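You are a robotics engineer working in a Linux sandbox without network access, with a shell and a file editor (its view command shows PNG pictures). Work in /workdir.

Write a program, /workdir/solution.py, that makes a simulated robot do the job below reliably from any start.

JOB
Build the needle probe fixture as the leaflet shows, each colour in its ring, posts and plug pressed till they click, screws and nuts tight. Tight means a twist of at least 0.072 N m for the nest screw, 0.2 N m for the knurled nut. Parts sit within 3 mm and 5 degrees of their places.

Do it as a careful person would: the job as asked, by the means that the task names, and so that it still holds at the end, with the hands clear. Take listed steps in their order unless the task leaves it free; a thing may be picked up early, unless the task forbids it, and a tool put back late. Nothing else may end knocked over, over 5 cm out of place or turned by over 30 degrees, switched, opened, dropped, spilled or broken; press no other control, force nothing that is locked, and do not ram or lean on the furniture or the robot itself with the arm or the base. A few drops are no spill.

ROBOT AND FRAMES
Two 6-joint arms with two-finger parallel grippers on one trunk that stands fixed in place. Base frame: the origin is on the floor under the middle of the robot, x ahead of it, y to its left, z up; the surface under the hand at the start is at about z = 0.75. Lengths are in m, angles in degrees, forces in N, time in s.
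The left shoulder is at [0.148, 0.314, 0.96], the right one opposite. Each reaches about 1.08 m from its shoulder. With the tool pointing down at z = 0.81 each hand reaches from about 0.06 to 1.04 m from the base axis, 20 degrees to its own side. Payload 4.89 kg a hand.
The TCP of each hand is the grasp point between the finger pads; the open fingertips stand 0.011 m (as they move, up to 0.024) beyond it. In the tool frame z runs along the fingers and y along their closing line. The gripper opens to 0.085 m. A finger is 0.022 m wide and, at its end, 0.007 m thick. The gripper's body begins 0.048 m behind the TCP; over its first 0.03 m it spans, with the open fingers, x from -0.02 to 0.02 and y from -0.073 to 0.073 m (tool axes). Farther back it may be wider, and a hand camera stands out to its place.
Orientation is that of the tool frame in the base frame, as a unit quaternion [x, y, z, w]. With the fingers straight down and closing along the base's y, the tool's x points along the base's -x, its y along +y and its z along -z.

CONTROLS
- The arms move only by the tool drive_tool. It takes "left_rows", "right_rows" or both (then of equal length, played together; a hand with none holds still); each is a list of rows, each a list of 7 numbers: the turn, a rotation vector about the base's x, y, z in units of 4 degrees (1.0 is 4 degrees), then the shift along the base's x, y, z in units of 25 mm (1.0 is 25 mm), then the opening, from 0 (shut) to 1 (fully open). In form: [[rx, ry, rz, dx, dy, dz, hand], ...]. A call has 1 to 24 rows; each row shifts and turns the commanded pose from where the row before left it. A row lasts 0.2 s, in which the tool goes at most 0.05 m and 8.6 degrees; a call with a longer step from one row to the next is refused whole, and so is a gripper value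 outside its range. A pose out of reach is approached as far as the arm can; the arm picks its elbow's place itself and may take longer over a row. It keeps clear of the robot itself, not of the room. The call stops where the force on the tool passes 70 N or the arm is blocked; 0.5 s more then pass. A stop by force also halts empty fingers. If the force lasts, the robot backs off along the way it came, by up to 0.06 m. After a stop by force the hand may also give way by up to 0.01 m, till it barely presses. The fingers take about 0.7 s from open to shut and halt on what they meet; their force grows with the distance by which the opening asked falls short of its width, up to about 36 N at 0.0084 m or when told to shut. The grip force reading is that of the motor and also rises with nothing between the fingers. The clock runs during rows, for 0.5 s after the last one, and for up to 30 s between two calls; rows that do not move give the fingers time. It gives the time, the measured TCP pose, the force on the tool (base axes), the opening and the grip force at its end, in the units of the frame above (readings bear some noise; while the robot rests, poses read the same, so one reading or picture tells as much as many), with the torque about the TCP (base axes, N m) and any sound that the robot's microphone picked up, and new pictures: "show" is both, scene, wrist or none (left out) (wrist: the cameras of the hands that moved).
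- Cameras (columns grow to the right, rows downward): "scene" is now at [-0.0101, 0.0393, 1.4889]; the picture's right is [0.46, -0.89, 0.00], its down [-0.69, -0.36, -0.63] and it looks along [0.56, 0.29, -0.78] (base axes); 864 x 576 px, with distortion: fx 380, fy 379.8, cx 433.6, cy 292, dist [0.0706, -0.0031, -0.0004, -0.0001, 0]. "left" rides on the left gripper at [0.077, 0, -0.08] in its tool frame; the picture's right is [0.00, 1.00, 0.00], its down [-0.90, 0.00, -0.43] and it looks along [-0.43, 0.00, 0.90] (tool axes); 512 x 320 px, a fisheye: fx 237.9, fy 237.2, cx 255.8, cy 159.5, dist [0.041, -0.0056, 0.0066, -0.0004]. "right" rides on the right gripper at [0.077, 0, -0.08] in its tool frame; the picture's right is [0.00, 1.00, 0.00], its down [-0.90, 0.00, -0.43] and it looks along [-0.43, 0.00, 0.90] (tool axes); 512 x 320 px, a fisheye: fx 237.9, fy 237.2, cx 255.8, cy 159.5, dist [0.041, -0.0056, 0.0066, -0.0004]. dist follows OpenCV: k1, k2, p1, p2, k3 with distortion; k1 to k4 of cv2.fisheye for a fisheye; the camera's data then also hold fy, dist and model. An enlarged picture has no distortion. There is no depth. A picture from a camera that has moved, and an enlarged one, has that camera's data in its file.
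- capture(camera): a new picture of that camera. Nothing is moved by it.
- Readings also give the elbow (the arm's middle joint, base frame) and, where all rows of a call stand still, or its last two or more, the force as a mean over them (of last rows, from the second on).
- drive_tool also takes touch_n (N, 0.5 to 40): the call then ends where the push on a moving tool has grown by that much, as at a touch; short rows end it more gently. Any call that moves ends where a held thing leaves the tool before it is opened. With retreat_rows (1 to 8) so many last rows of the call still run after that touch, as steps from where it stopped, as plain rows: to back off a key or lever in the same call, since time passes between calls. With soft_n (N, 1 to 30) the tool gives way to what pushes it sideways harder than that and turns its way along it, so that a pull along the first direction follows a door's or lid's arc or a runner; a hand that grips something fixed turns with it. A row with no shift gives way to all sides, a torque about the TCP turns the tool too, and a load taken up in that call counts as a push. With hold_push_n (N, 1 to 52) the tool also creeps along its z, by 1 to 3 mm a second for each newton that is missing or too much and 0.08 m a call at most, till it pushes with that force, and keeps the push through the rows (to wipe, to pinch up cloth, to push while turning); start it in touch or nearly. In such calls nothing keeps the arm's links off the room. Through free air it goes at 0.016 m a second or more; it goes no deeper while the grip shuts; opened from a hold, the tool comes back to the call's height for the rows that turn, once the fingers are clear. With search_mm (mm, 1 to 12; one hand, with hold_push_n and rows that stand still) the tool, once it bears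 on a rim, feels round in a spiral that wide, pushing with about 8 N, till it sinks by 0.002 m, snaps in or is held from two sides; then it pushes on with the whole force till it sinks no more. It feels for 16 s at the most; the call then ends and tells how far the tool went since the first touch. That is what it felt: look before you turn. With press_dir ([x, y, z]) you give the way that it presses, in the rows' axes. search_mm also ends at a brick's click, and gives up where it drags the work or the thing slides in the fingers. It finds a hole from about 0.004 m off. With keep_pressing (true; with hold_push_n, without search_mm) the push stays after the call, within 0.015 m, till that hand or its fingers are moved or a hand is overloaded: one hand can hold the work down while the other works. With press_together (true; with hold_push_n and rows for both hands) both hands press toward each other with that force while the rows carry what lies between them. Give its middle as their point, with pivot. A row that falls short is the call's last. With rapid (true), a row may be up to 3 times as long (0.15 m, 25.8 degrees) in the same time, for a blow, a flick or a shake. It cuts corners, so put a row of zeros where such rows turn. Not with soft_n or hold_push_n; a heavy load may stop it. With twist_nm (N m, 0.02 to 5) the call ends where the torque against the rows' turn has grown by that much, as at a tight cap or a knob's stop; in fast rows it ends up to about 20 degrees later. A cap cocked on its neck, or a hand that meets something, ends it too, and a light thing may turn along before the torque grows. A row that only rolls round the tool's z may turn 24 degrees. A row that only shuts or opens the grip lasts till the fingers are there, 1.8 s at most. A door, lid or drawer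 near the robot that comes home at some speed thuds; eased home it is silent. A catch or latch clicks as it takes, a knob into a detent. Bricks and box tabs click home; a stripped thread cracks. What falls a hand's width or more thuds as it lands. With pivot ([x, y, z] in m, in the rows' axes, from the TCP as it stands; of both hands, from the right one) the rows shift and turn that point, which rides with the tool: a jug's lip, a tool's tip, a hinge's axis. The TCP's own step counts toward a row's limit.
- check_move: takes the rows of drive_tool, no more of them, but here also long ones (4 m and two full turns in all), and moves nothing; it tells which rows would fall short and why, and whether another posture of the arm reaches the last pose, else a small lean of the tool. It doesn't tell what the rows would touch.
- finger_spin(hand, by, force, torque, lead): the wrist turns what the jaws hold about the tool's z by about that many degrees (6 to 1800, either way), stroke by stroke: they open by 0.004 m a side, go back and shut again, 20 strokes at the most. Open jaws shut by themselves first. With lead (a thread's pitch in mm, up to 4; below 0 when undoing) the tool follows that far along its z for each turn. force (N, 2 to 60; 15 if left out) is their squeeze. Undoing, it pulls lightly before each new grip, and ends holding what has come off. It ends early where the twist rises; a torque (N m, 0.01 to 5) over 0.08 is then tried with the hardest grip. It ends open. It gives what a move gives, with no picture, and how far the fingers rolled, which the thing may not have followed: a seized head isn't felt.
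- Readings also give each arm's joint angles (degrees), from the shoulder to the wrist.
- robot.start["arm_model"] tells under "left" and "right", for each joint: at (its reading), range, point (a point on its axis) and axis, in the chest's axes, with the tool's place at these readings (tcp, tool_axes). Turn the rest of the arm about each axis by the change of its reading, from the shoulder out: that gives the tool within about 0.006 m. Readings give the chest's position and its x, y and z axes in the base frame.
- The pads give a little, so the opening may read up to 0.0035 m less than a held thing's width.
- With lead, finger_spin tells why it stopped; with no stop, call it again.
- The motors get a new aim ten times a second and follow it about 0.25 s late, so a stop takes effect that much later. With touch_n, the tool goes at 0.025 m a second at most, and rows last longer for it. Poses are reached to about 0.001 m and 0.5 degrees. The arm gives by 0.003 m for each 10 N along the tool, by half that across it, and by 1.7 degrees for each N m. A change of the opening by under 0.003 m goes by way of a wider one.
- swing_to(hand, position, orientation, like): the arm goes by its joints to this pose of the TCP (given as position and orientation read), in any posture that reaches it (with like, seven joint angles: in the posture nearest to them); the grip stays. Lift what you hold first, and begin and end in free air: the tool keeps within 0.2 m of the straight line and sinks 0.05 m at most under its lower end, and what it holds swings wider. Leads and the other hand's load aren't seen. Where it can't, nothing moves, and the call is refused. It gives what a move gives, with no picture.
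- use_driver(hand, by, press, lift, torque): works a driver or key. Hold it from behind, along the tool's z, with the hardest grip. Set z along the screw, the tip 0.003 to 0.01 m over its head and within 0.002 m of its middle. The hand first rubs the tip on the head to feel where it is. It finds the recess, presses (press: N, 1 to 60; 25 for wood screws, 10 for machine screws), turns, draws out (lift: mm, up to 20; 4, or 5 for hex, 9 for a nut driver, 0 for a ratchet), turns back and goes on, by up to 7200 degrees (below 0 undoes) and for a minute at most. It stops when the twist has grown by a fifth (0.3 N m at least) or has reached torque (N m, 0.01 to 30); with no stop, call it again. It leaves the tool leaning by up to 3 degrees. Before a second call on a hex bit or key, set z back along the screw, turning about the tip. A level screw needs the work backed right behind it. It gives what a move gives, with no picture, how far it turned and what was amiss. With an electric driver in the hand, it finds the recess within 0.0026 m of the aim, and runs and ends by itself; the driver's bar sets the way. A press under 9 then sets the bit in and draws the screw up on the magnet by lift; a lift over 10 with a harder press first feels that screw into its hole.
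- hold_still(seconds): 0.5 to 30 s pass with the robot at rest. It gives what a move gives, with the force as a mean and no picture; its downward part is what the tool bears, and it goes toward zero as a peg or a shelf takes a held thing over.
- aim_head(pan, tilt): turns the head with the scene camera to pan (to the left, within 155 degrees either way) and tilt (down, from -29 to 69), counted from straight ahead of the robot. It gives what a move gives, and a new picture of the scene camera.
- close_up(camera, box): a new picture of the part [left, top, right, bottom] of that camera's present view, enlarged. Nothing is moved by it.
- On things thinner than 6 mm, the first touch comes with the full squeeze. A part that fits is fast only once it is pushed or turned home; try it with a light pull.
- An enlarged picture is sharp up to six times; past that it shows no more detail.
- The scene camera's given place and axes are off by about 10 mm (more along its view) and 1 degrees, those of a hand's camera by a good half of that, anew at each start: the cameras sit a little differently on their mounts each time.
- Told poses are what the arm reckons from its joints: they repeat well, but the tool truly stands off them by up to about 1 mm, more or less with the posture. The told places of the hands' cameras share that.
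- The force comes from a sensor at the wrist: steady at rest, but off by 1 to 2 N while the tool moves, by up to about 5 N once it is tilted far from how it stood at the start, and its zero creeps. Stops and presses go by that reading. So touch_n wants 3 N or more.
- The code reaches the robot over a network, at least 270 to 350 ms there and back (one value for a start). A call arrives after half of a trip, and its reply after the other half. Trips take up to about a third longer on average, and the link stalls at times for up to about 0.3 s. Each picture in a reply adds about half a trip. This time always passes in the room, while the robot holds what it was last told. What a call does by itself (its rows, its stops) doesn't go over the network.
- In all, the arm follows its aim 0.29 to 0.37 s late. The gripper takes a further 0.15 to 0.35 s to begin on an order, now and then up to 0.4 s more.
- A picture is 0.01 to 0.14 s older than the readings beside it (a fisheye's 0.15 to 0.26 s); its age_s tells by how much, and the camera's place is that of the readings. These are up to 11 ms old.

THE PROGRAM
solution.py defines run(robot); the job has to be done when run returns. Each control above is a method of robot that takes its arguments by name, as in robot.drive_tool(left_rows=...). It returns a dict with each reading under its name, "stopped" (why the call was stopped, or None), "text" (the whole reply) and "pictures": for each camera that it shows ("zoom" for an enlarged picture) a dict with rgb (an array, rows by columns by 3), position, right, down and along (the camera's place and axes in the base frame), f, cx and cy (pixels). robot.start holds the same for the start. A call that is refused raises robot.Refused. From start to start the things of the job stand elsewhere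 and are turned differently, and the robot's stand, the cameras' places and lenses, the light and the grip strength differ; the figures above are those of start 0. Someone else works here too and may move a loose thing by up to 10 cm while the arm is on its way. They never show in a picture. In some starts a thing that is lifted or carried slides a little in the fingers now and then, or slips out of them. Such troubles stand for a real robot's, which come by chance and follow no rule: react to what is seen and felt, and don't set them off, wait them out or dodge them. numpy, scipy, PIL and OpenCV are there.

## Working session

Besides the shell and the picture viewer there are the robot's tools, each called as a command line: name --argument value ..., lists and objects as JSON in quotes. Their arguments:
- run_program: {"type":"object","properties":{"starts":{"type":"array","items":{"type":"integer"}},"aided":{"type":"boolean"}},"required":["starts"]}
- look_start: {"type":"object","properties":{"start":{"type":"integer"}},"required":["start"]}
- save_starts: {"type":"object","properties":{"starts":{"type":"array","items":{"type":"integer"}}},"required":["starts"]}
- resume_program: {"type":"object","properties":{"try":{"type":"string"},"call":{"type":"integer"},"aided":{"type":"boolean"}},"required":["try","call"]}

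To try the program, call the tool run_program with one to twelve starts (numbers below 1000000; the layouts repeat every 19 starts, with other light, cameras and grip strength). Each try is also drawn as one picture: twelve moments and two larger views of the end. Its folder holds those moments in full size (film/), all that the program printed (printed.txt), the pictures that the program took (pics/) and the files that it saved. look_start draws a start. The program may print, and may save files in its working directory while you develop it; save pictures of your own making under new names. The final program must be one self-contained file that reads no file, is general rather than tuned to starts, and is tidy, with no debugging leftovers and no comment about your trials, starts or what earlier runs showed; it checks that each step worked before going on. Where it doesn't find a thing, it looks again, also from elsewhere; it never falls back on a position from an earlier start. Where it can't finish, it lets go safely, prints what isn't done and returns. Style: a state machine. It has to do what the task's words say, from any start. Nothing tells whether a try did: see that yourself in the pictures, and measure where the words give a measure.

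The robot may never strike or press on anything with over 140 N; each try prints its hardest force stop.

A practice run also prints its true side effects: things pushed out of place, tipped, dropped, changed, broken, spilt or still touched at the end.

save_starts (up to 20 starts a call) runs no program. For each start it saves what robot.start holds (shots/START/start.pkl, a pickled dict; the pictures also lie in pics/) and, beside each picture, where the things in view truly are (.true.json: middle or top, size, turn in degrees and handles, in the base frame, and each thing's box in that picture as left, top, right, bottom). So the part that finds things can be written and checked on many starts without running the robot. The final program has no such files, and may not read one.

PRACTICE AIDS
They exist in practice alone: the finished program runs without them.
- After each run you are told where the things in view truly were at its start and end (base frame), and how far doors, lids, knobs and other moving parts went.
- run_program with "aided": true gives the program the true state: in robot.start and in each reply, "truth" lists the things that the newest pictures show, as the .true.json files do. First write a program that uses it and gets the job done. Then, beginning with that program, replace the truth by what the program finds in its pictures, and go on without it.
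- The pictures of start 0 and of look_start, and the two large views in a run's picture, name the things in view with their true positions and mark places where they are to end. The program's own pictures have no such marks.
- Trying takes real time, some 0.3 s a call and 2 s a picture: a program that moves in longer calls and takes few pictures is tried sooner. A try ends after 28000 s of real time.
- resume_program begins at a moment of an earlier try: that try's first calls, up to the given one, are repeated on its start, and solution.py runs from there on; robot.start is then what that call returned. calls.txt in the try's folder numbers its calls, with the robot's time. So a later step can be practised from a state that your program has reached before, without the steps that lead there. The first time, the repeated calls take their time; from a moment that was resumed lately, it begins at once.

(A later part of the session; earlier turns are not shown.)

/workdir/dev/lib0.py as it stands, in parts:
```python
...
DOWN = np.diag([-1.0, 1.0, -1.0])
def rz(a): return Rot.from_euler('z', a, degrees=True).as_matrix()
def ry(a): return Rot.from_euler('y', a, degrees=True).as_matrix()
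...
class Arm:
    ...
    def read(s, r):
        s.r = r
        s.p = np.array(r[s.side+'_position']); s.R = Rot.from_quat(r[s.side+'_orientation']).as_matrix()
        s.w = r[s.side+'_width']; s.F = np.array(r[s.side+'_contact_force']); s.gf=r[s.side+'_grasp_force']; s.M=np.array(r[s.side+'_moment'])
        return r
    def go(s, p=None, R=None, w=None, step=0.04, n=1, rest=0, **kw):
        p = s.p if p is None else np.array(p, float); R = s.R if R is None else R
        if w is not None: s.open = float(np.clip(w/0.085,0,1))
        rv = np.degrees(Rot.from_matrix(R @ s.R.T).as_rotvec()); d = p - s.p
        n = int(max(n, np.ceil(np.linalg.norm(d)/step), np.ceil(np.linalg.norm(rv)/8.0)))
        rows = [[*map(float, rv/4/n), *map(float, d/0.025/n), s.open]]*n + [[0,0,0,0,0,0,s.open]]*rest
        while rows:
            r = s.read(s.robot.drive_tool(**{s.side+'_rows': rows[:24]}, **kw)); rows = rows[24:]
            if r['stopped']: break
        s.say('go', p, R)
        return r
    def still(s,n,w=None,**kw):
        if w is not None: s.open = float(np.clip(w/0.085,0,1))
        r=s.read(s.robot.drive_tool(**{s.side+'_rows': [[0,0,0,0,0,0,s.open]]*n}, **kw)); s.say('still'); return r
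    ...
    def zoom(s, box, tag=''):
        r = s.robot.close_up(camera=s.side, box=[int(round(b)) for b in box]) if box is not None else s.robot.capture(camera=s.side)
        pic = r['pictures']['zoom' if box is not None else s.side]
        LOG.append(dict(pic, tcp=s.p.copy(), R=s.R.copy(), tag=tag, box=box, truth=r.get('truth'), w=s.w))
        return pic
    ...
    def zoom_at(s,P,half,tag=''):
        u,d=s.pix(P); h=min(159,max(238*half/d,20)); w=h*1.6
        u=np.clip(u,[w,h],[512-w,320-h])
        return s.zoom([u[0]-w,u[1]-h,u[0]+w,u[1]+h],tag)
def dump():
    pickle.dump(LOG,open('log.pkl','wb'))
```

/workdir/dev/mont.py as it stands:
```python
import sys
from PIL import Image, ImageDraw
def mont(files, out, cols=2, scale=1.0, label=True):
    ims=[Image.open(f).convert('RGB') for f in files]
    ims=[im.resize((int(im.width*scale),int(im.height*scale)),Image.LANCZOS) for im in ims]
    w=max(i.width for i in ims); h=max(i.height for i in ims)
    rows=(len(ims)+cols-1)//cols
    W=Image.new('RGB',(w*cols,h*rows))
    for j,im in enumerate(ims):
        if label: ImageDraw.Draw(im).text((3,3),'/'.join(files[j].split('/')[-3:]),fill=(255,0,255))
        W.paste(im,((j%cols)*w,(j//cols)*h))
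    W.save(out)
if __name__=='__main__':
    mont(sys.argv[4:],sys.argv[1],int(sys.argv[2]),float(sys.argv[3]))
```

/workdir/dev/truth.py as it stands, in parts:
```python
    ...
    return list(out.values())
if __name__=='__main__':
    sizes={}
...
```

```bash
cd /workdir; d=$(ls -d runs/* | tail -1); ls $d $d/pics; grep -v -E '^(left_|right_|chest|head)' $d/printed.txt
```

```text
runs/003_start0:
calls.txt
film
film.png
log.pkl
pics
printed.txt
solution.py

runs/003_start0/pics:
000_left.json
000_left.png
000_right.json
000_right.png
000_scene.json
000_scene.png
004_left.json
004_left.png
005_zoom.json
005_zoom.png
006_zoom.json
006_zoom.png
007_zoom.json
007_zoom.png
008_zoom.json
008_zoom.png
010_zoom.json
010_zoom.png
013_zoom.json
013_zoom.png
016_zoom.json
016_zoom.png
018_zoom.json
018_zoom.png
020_zoom.json
020_zoom.png
023_zoom.json
023_zoom.png
3.4 go [ 449.3 -450.1 1080.9] err [-0.7 -0.1  0.9] 0.20 w85.2 g0.1 F[-0.2  1.2 -0.2] M[-0.18 -0.01  0.  ]  ["right joints allow a turn about the tool's z of: [200.0, -150.0]"]
5.8 go [ 620.3  349.9 1049.5] err [ 0.3 -0.1 -0.5] 0.16 w85.2 g0.3 F[-0.5 -0.2 -0.3] M[-0.01 -0.08 -0.01]  ["left joints allow a turn about the tool's z of: [160.0, -180.0]"]
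time_s: 5.8
left joints allow a turn about the tool's z of: [160.0, -180.0]
[0, 0, 256, 160] {'position': array([0.5433, 0.3501, 1.1294]), 'right': array([ 0.0012,  1.    , -0.0014]), 'down': array([ 9.024e-01, -5.000e-04,  4.308e-01]), 'along': array([ 0.4308, -0.0018, -0.9024]), 'f': 238.4, 'cx': 511.1, 'cy': 511.1, 'age_s': 0.209, 'rgb': (512, 512, 3)}
[128, 60, 384, 220] {'position': array([0.5433, 0.3501, 1.1294]), 'right': array([ 0.0012,  1.    , -0.0013]), 'down': array([ 9.025e-01, -6.000e-04,  4.306e-01]), 'along': array([ 0.4306, -0.0017, -0.9025]), 'f': 409.5, 'cx': 255.2, 'cy': 297.2, 'age_s': 0.203, 'rgb': (512, 512, 3)}
[200, 100, 300, 200] {'position': array([0.5433, 0.3501, 1.1294]), 'right': array([ 0.0012,  1.    , -0.0013]), 'down': array([ 9.025e-01, -6.000e-04,  4.307e-01]), 'along': array([ 0.4307, -0.0017, -0.9025]), 'f': 1176.5, 'cx': 286.1, 'cy': 305.9, 'age_s': 0.195, 'rgb': (512, 512, 3)}
[20, 20, 492, 300] {'position': array([0.5433, 0.3501, 1.1294]), 'right': array([ 0.0012,  1.    , -0.0013]), 'down': array([ 9.025e-01, -6.000e-04,  4.307e-01]), 'along': array([ 0.4307, -0.0018, -0.9025]), 'f': 152.3, 'cx': 255.4, 'cy': 255.1, 'age_s': 0.213, 'rgb': (512, 512, 3)}
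10.8 go [705.  350.2 935.3] err [0.  0.2 0.5] 0.00 w85.2 g0.0 F[-0.2 -0.6  0.1] M[ 0.08 -0.03  0.  ]  ["left joints allow a turn about the tool's z of: [170.0, -180.0]"]
14.9 go [684.5 374.7 935.1] err [0.2 0.1 0.3] 0.25 w85.2 g0.1 F[ 0.  -0.7 -0.1] M[ 0.1  -0.01 -0.01]  ["left joints allow a turn about the tool's z of: [240.0, -100.0]"]
18.9 go [656.2 357.8 935.3] err [-0.3 -0.8  0.5] 0.34 w85.2 g0.1 F[ 0.  -0.3 -0.4] M[0.04 0.   0.  ]  ["left joints allow a turn about the tool's z of: [320.0, -20.0]"]
21.4 go [661.8 353.6 935.2] err [-22.5  28.2   0.4] 98.17 w85.2 g0.0 F[-0.2 -0.2  0.1] M[ 0.02 -0.03 -0.03]  ['left hand out of reach, approached as far as the arm can: row 4 (row 4: joint 6 at its end (1 is at the shoulder); short by 0.004 m and 8.0 degrees)', "left joints allow a turn about the tool's z of: [350.0, 0.0]"]
23.3 go [661.2 354.4 935.1] err [-62.    4.4  89.5] 178.17 w85.2 g0.2 F[-0.6 -0.3  0.1] M[ 0.04 -0.1  -0.02]  ['left hand out of reach, approached as far as the arm can: row 1 (row 1: joint 6 at its end (1 is at the shoulder); short by 0.005 m and 8.0 degrees)', "left joints allow a turn about the tool's z of: [350.0, 0.0]"]
25.2 go [662.2 354.9 935.3] err [-101.1    4.9   19.6] 177.82 w85.2 g0.0 F[-0.3 -0.4 -0.5] M[ 0.05 -0.06 -0.02]  ['left hand out of reach, approached as far as the arm can: row 1 (row 1: joint 6 at its end (1 is at the shoulder); short by 0.004 m and 8.0 degrees)', "left joints allow a turn about the tool's z of: [350.0, 0.0]"]
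46.690690994262695
```

```bash
cd /workdir; d=runs/003_start0/pics; python3 dev/mont.py /tmp/a.png 3 1 $d/004_left.png $d/005_zoom.png $d/007_zoom.png $d/008_zoom.png $d/010_zoom.png $d/016_zoom.png
```

```text
(no output)
```

View /tmp/a.png

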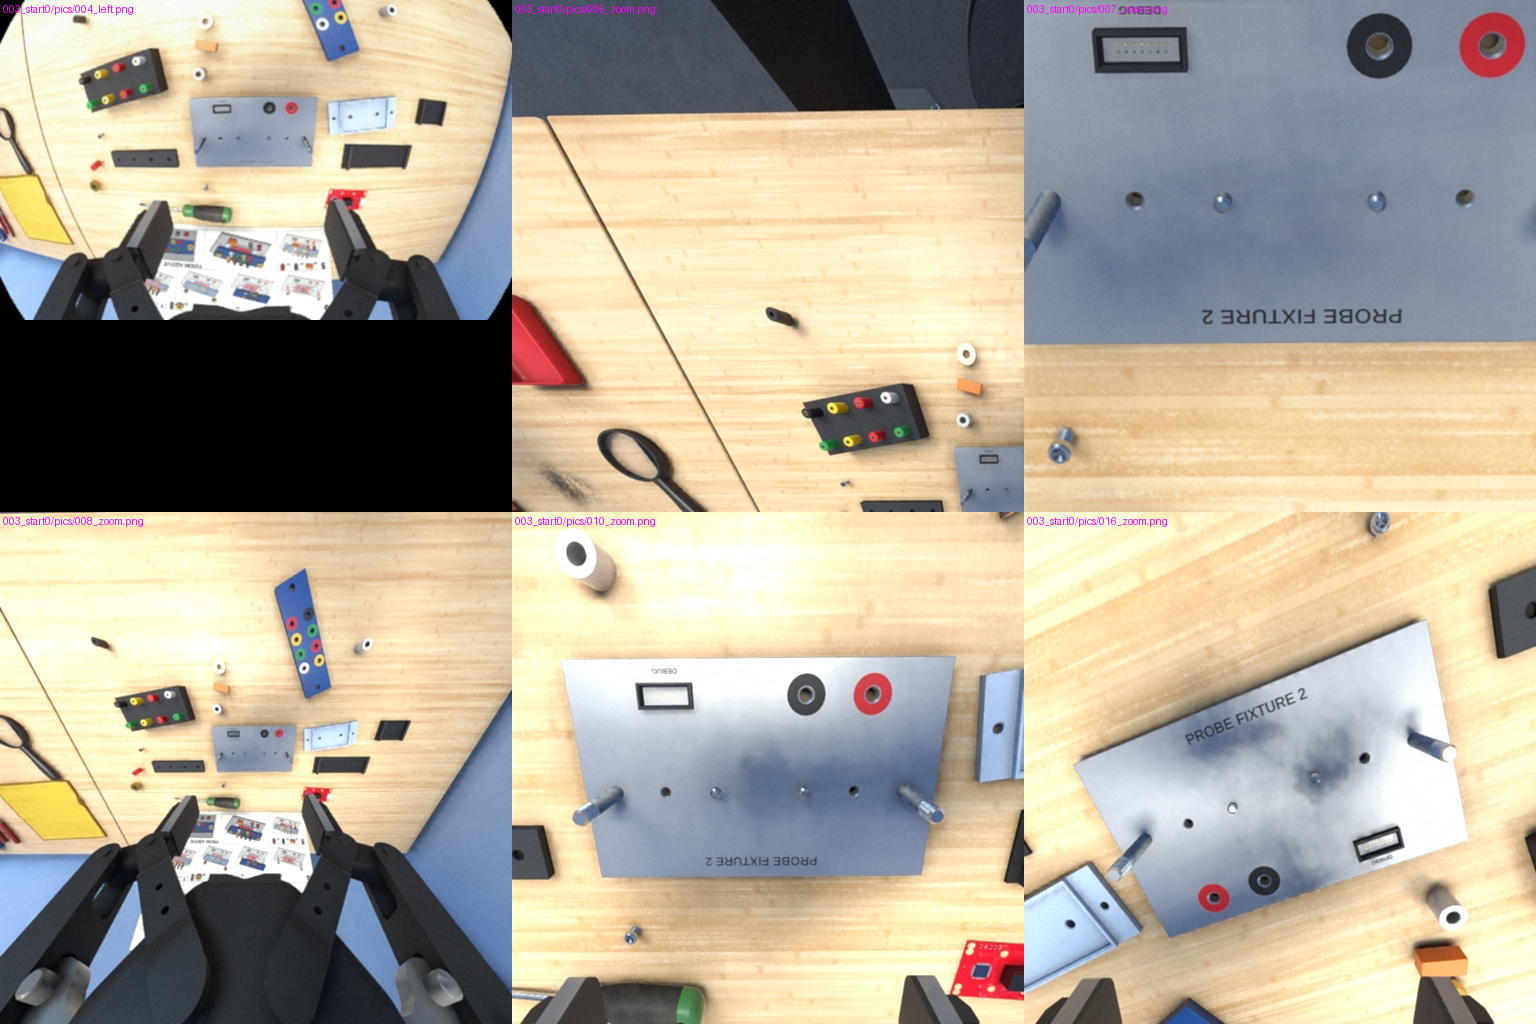

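```bash
cd /workdir; python3 - <<'EOF'
s=open('dev/lib0.py').read()
old=s[s.index("        rv = np.degrees(Rot.from_matrix(R @ s.R.T)"):s.index("        while rows:")]
new='''        y0,t0=split(s.R,s.mid()); y1,t1=split(R,s.mid()); d=p-s.p
        n = int(max(n, np.ceil(np.linalg.norm(d)/step), np.ceil((abs(y1-y0)+np.linalg.norm(t1-t0))/8.0)))
        Rs=[join(y0+(y1-y0)*k/n,t0+(t1-t0)*k/n) for k in range(n+1)]
        rows = [[*map(float, Rot.from_matrix(b@a.T).as_rotvec(degrees=True)/4), *map(float, d/0.025/n), s.open] for a,b in zip(Rs,Rs[1:])] + [[0,0,0,0,0,0,s.open]]*rest
'''
s=s.replace(old,new)
s=s.replace("LOG=[]",'''LOG=[]
def join(yaw,tilt): return Rot.from_rotvec(tilt,degrees=True).as_matrix()@rz(yaw)@DOWN
def split(R,mid=0):
    ax=np.cross([0,0,-1.],R[:,2]); n=np.linalg.norm(ax)
    t=ax/max(n,1e-12)*np.degrees(np.arctan2(n,-R[2,2]))
    Q=Rot.from_rotvec(-t,degrees=True).as_matrix()@R@DOWN
    return (np.degrees(np.arctan2(Q[1,0],Q[0,0]))-mid+180)%360-180+mid,t
''').replace("    def still(","    def mid(s): return s.r[s.side+'_joint angles'][0]*(-1 if s.side=='left' else 1)\n    def still(")
s=s.replace("w=h*1.6","w=h")
open('dev/lib0.py','w').write(s)
EOF
cat > dev/t1.py <<'EOF'
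def view(L,B,yaw,dist,tilt,half,tag,ang=20):
    R=rz(yaw)@ry(tilt)@DOWN
    a=np.radians(ang)
    cam=np.array(B)-R@np.array([-np.sin(a),0,np.cos(a)])*dist
    p=cam-R@[0.077,0,-0.08]
    assert p[2]>0.835,p
    L.go(p,R,rest=1)
    L.zoom_at(B,half,tag)
def run(robot):
    L,Rr=Arm(robot,'left'),Arm(robot,'right')
    t0=time.time()
    Rr.go([0.45,-0.45,1.08],DOWN)
    B=np.array([0.68,0.35,0.76])
    L.go([0.62,0.35,1.05],DOWN,w=0.085)
    for yaw,d,tilt in ((0,0.26,0),(80,0.26,0),(160,0.26,0),(-80,0.26,0),(0,0.22,20),(0,0.29,-25),(80,0.29,-25)):
        view(L,B,yaw,d,tilt,0.105,'base')
    view(L,[0.645,0.30,0.765],0,0.2,10,0.03,'socket')
    view(L,[0.645,0.30,0.765],0,0.28,-35,0.03,'socket')
    L.zoom_at([0.695,0.265,0.79],0.04,'stud')
    L.zoom_at([0.645,0.39,0.76],0.04,'rings')
    for tag,B,half in (('nest',[0.638,0.542,0.756],0.075),('board',[0.82,0.54,0.758],0.055),('bridge',[0.45,0.455,0.756],0.105),('nut',[0.489,0.28,0.757],0.025),('plug',[0.528,0.283,0.758],0.03),('sleeve',[0.569,0.269,0.765],0.03),('block',[0.57,0.133,0.79],0.08),('screw',[0.668,0.056,0.758],0.02),('post',[0.728,0.03,0.765],0.025)):
        view(L,B,0,0.22,10,half,tag)
        view(L,B,70,0.24,-15,half,tag)
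        view(L,B,0,0.33,-45,half,tag)
    L.go([0.62,0.35,1.05],DOWN)
    for w in (0.085,0.03,0.012,0):
        L.still(3,w=w); L.zoom([136,80,376,320] if w>0.05 else [206,170,306,270],'fingers')
    print(time.time()-t0)
    dump()
EOF
cat dev/lib0.py dev/t1.py > solution.py
```

```text
(no output)
```

run_program --starts '[0]' --aided true

```text
start 0: the program ran to its end; ended at 171 s after 86 calls; force stops 0; side effects: none; picture: runs/004_start0/film.png
truly, at the start (base frame, m): board nest middle [0.638, 0.542, 0.756], turned -82.0 degrees; target board middle [0.82, 0.54, 0.758], turned -95.0 degrees; probe bridge middle [0.45, 0.455, 0.756], turned 24.0 degrees; red needle probe middle [0.587, 0.154, 0.783], turned -81.0 degrees; yellow needle probe middle [0.551, 0.112, 0.783], turned -81.0 degrees; green needle probe middle [0.598, 0.083, 0.783], turned -81.0 degrees; white needle probe middle [0.54, 0.183, 0.783], turned -81.0 degrees; black needle probe middle [0.557, 0.077, 0.783], turned -81.0 degrees; green needle probe middle [0.581, 0.19, 0.783], turned -81.0 degrees; red needle probe middle [0.546, 0.148, 0.783], turned -81.0 degrees; yellow needle probe middle [0.593, 0.119, 0.783], turned -81.0 degrees; spacer sleeve middle [0.569, 0.269, 0.765], turned 104.0 degrees; spacer sleeve middle [0.457, 0.565, 0.765], turned 163.0 degrees; knurled nut middle [0.489, 0.28, 0.757], turned 3.0 degrees; knurled nut middle [0.783, 0.001, 0.757], turned 26.0 degrees; red binding post middle [0.728, 0.03, 0.765], turned 149.0 degrees
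truly, at the end (base frame, m): board nest middle [0.638, 0.542, 0.756], turned -82.0 degrees; target board middle [0.82, 0.54, 0.758], turned -95.0 degrees; probe bridge middle [0.45, 0.455, 0.756], turned 24.0 degrees; red needle probe middle [0.587, 0.154, 0.783], turned -81.0 degrees; yellow needle probe middle [0.551, 0.112, 0.783], turned -81.0 degrees; green needle probe middle [0.598, 0.083, 0.783], turned -81.0 degrees; white needle probe middle [0.54, 0.183, 0.783], turned -81.0 degrees; black needle probe middle [0.557, 0.077, 0.783], turned -81.0 degrees; green needle probe middle [0.581, 0.19, 0.783], turned -81.0 degrees; red needle probe middle [0.546, 0.148, 0.783], turned -81.0 degrees; yellow needle probe middle [0.593, 0.119, 0.783], turned -81.0 degrees; spacer sleeve middle [0.569, 0.269, 0.765], turned 104.0 degrees; spacer sleeve middle [0.457, 0.565, 0.765], turned 163.0 degrees; nest screw middle [0.78, 0.259, 0.758], turned 46.0 degrees; knurled nut middle [0.489, 0.28, 0.757], turned 3.0 degrees; knurled nut middle [0.783, 0.001, 0.757], turned 26.0 degrees
et the robot's body; short by 0.012 m and 5.0 degrees)", "left joints allow a turn about the tool's z of: [190.0, -150.0]"]
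121.7 go [594.  133.5 914.2] err [ 0.3  0.5 -0.3] 0.21 w85.2 g0.0 F[-0.5 -0.2  0.5] M[ 0.02 -0.08 -0.02]  ["left joints allow a turn about the tool's z of: [190.0, -160.0]"]
126.1 go [555.9  92.5 929.9] err [ 0.5 -0.5  0.6] 0.22 w85.2 g0.0 F[-0.8  0.2  0.4] M[-0.02 -0.09 -0.09]  ["left joints allow a turn about the tool's z of: [270.0, -70.0]"]
131.1 go [381.5 133.3 926.7] err [-0.4  0.3 -0.6] 0.31 w85.2 g0.1 F[-0.3  0.7  0.6] M[-0.05  0.   -0.08]  ["left joints allow a turn about the tool's z of: [200.0, -140.0]"]
134.9 go [692.   55.5 882.3] err [ 0.3 -0.5 -0.2] 0.19 w85.2 g0.2 F[-0.5 -0.6  0.2] M[ 0.11 -0.06 -0.04]  ["left joints allow a turn about the tool's z of: [190.0, -150.0]"]
139.1 go [653.9  16.5 896.8] err [ 0.5  0.5 -0.5] 0.38 w85.2 g0.1 F[-0.7  0.2  0.5] M[-0.04 -0.09 -0.07]  ["left joints allow a turn about the tool's z of: [270.0, -70.0]"]
144.0 go [479.9  54.7 895.8] err [-0.  -1.3  0.5] 0.34 w85.2 g0.1 F[-0.1  0.7  0.3] M[-0.05  0.01 -0.09]  ["left joints allow a turn about the tool's z of: [200.0, -140.0]"]
147.2 go [751.3  30.9 889.1] err [-0.4  0.9 -0.4] 0.33 w85.2 g0.0 F[-0.6 -0.5 -0.4] M[ 0.07 -0.08 -0.03]  ["left joints allow a turn about the tool's z of: [190.0, -150.0]"]
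151.5 go [712.9 -10.  904.4] err [-0.5  0.   0.1] 0.13 w85.2 g0.1 F[-0.4  0.3  0.9] M[-0.06 -0.05 -0.06]  ["left joints allow a turn about the tool's z of: [270.0, -70.0]"]
156.3 go [541.   30.6 903.3] err [1.1 0.6 1. ] 0.12 w85.2 g0.0 F[-0.3  0.3  0.1] M[ 0.   -0.05 -0.04]  ["left joints allow a turn about the tool's z of: [200.0, -140.0]"]
160.0 go [ 619.3  349.1 1050. ] err [-0.7 -0.9  0. ] 0.26 w85.2 g0.1 F[-0.3 -0.7 -0.1] M[ 0.12 -0.05 -0.04]  ["left joints allow a turn about the tool's z of: [160.0, -180.0]"]
161.8 still [ 619.4  349.1 1050.1]  w85.2 g0.0 F[-0.4 -0.9 -0.3] M[ 0.14 -0.07 -0.04]  ["left joints allow a turn about the tool's z of: [160.0, -180.0]"]
164.8 still [ 619.4  349.1 1050.1]  w30.4 g0.0 F[-0.7 -0.8 -0.2] M[ 0.13 -0.12 -0.03]  ["left joints allow a turn about the tool's z of: [160.0, -180.0]"]
167.5 still [ 619.4  349.1 1050.1]  w12.4 g0.1 F[-0.5 -0.7 -0.1] M[ 0.1  -0.09 -0.03]  ["left joints allow a turn about the tool's z of: [160.0, -180.0]"]
170.1 still [ 619.4  349.1 1050.1]  w0.0 g25.7 F[-0.5 -0.7 -0.3] M[ 0.11 -0.08 -0.03]  ["left joints allow a turn about the tool's z of: [160.0, -180.0]"]
206.87446999549866
```

```bash
cd /workdir; cat > dev/show.py <<'EOF'
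import pickle,sys,glob,numpy as np,cv2
def tile(ims,cols,out='/tmp/a.png',size=None):
    if size: ims=[cv2.resize(i,(size,int(size*i.shape[0]/i.shape[1])),interpolation=cv2.INTER_AREA if size<i.shape[1] else cv2.INTER_CUBIC) for i in ims]
    h=max(i.shape[0] for i in ims); w=max(i.shape[1] for i in ims)
    rows=(len(ims)+cols-1)//cols
    W=np.zeros((h*rows,w*cols,3),np.uint8)
    for j,i in enumerate(ims): W[j//cols*h:j//cols*h+i.shape[0],j%cols*w:j%cols*w+i.shape[1]]=i
    cv2.imwrite(out,W[...,::-1])
def lab(im,t,s=0.6):
    im=np.ascontiguousarray(im).copy(); cv2.putText(im,str(t),(3,int(26*s)),0,s,(255,0,255),2 if s>0.5 else 1); return im
def load(n): return pickle.load(open(sorted(glob.glob(f'/workdir/runs/{int(n):03d}_*'))[0]+'/log.pkl','rb'))
if __name__=='__main__':
    L=load(sys.argv[1]); idx=eval(sys.argv[2]) if sys.argv[2]!='all' else range(len(L))
    tile([lab(L[i]['rgb'],f"{i} {L[i]['tag']}") for i in idx],int(sys.argv[3]),size=int(sys.argv[4]))
EOF
python3 dev/show.py 4 "[7,8,9,10,11,13,14,16,17,20,22,23,24,25,28,29,31,32,34,35,37,39,40,41]" 6 320; python3 - <<'EOF'
import sys; sys.path.insert(0,'/workdir/dev')
from show import *
L=load(4); seen={}
for l in L:
    for t in l['truth'] or []: seen[(t['name'],tuple(t['centre']))]=t
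for k,t in seen.items():
    if 'needle' not in k[0]: print(t)
EOF
```

```text
{'name': 'board nest', 'centre': [0.638, 0.542, 0.756], 'size': [0.13, 0.058, 0.013], 'yaw': -82.0, 'tilt': 0, 'foot_top_z': [0.75, 0.763]}
{'name': 'target board', 'centre': [0.82, 0.54, 0.758], 'size': [0.086, 0.05, 0.016], 'yaw': -95.0, 'tilt': 0, 'foot_top_z': [0.75, 0.766]}
{'name': 'probe bridge', 'centre': [0.45, 0.455, 0.756], 'size': [0.196, 0.056, 0.012], 'yaw': 24.0, 'tilt': 0, 'foot_top_z': [0.75, 0.762]}
{'name': 'spacer sleeve', 'centre': [0.569, 0.269, 0.765], 'size': [0.017, 0.017, 0.03], 'yaw': 104.0, 'tilt': 0, 'foot_top_z': [0.75, 0.78]}
{'name': 'spacer sleeve', 'centre': [0.457, 0.565, 0.765], 'size': [0.017, 0.017, 0.03], 'yaw': 163.0, 'tilt': 0, 'foot_top_z': [0.75, 0.78]}
{'name': 'nest screw', 'centre': [0.78, 0.259, 0.758], 'size': [0.009, 0.009, 0.016], 'yaw': 46.0, 'tilt': 0, 'foot_top_z': [0.75, 0.766]}
{'name': 'knurled nut', 'centre': [0.489, 0.28, 0.757], 'size': [0.024, 0.024, 0.014], 'yaw': 3.0, 'tilt': 0, 'foot_top_z': [0.75, 0.764]}
{'name': 'knurled nut', 'centre': [0.783, 0.001, 0.757], 'size': [0.024, 0.024, 0.014], 'yaw': 26.0, 'tilt': 0, 'foot_top_z': [0.75, 0.764]}
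{'name': 'red binding post', 'centre': [0.728, 0.03, 0.765], 'size': [0.015, 0.015, 0.03], 'yaw': 149.0, 'tilt': 0, 'foot_top_z': [0.75, 0.78]}
{'name': 'nest screw', 'centre': [0.668, 0.056, 0.758], 'size': [0.009, 0.009, 0.016], 'yaw': 69.0, 'tilt': 0, 'foot_top_z': [0.75, 0.766]}
```

View /tmp/a.png

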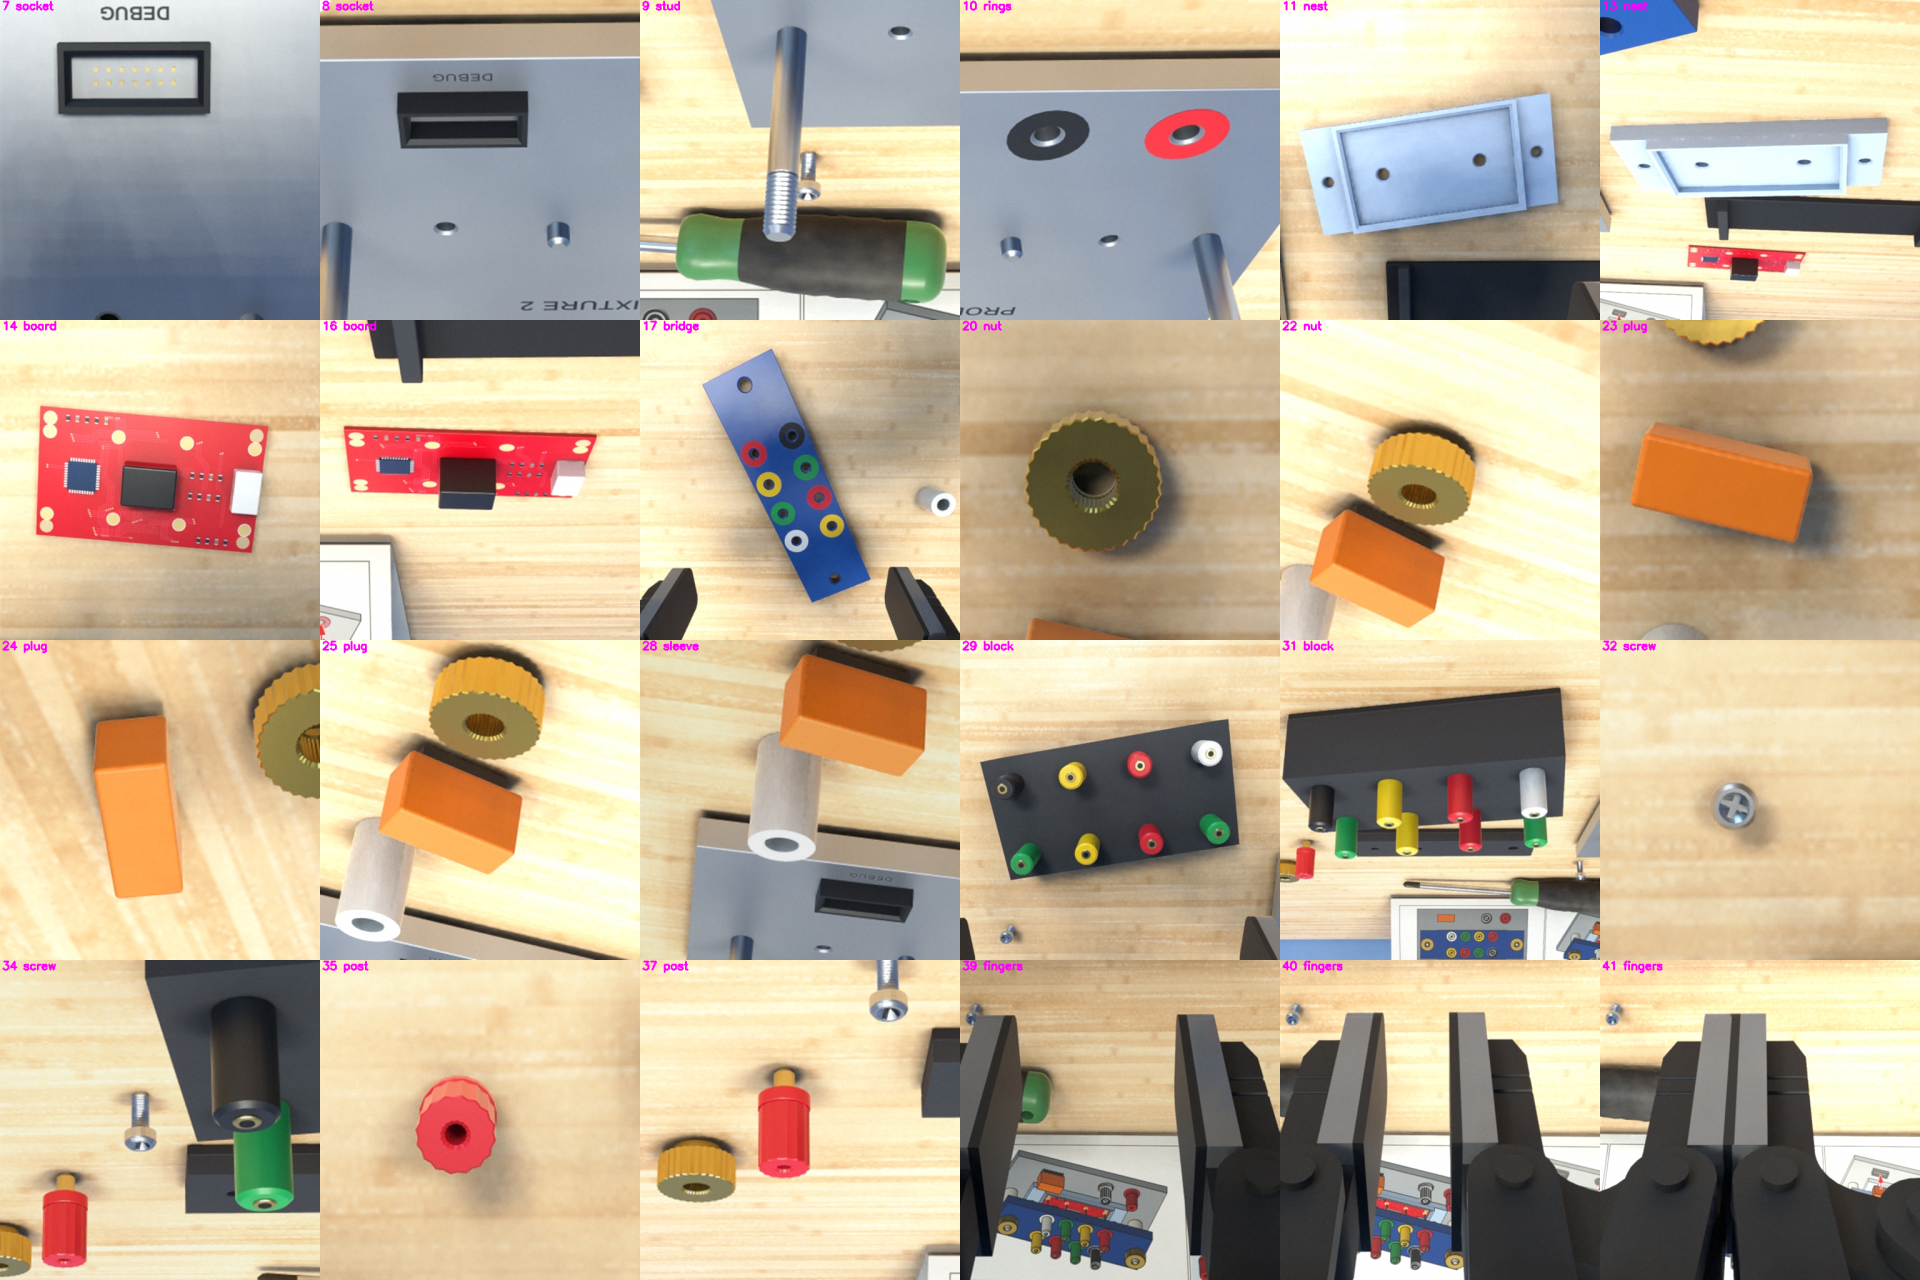

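```bash
cd /workdir; cat > dev/meas0.py <<'EOF'
import sys; sys.path.insert(0,'/workdir/dev')
from show import *
L=load(4)
def rect(p,c,yaw,hx,hy,z,s):
    xs=np.arange(-hx,hx,1/s); ys=np.arange(hy,-hy,-1/s)
    X,Y=np.meshgrid(xs,ys); a=np.radians(yaw)
    P=np.stack([c[0]+X*np.cos(a)-Y*np.sin(a),c[1]+X*np.sin(a)+Y*np.cos(a),np.full_like(X,z)],-1)-p['position']*1000
    d=P@p['along']
    im=cv2.remap(p['rgb'],(P@p['right']/d*p['f']+p['cx']).astype('f4'),(P@p['down']/d*p['f']+p['cy']).astype('f4'),cv2.INTER_CUBIC)
    for x in range(-hx//10*10,hx,10):
        for y in range(-hy//10*10,hy,10):
            cv2.circle(im,(int((x+hx)*s),int((hy-y)*s)),3 if x%50==0 and y%50==0 else 1,(255,0,255),-1)
    return im
tile([rect(L[4],(684,352),-90,120,70,760,3.5),rect(L[11],(638,542),-82,70,40,760,6),rect(L[14],(820,540),-95,52,30,752,8),rect(L[17],(450,455),24,105,60,762,4)],2)
EOF
python3 dev/meas0.py
```

```text
(no output)
```

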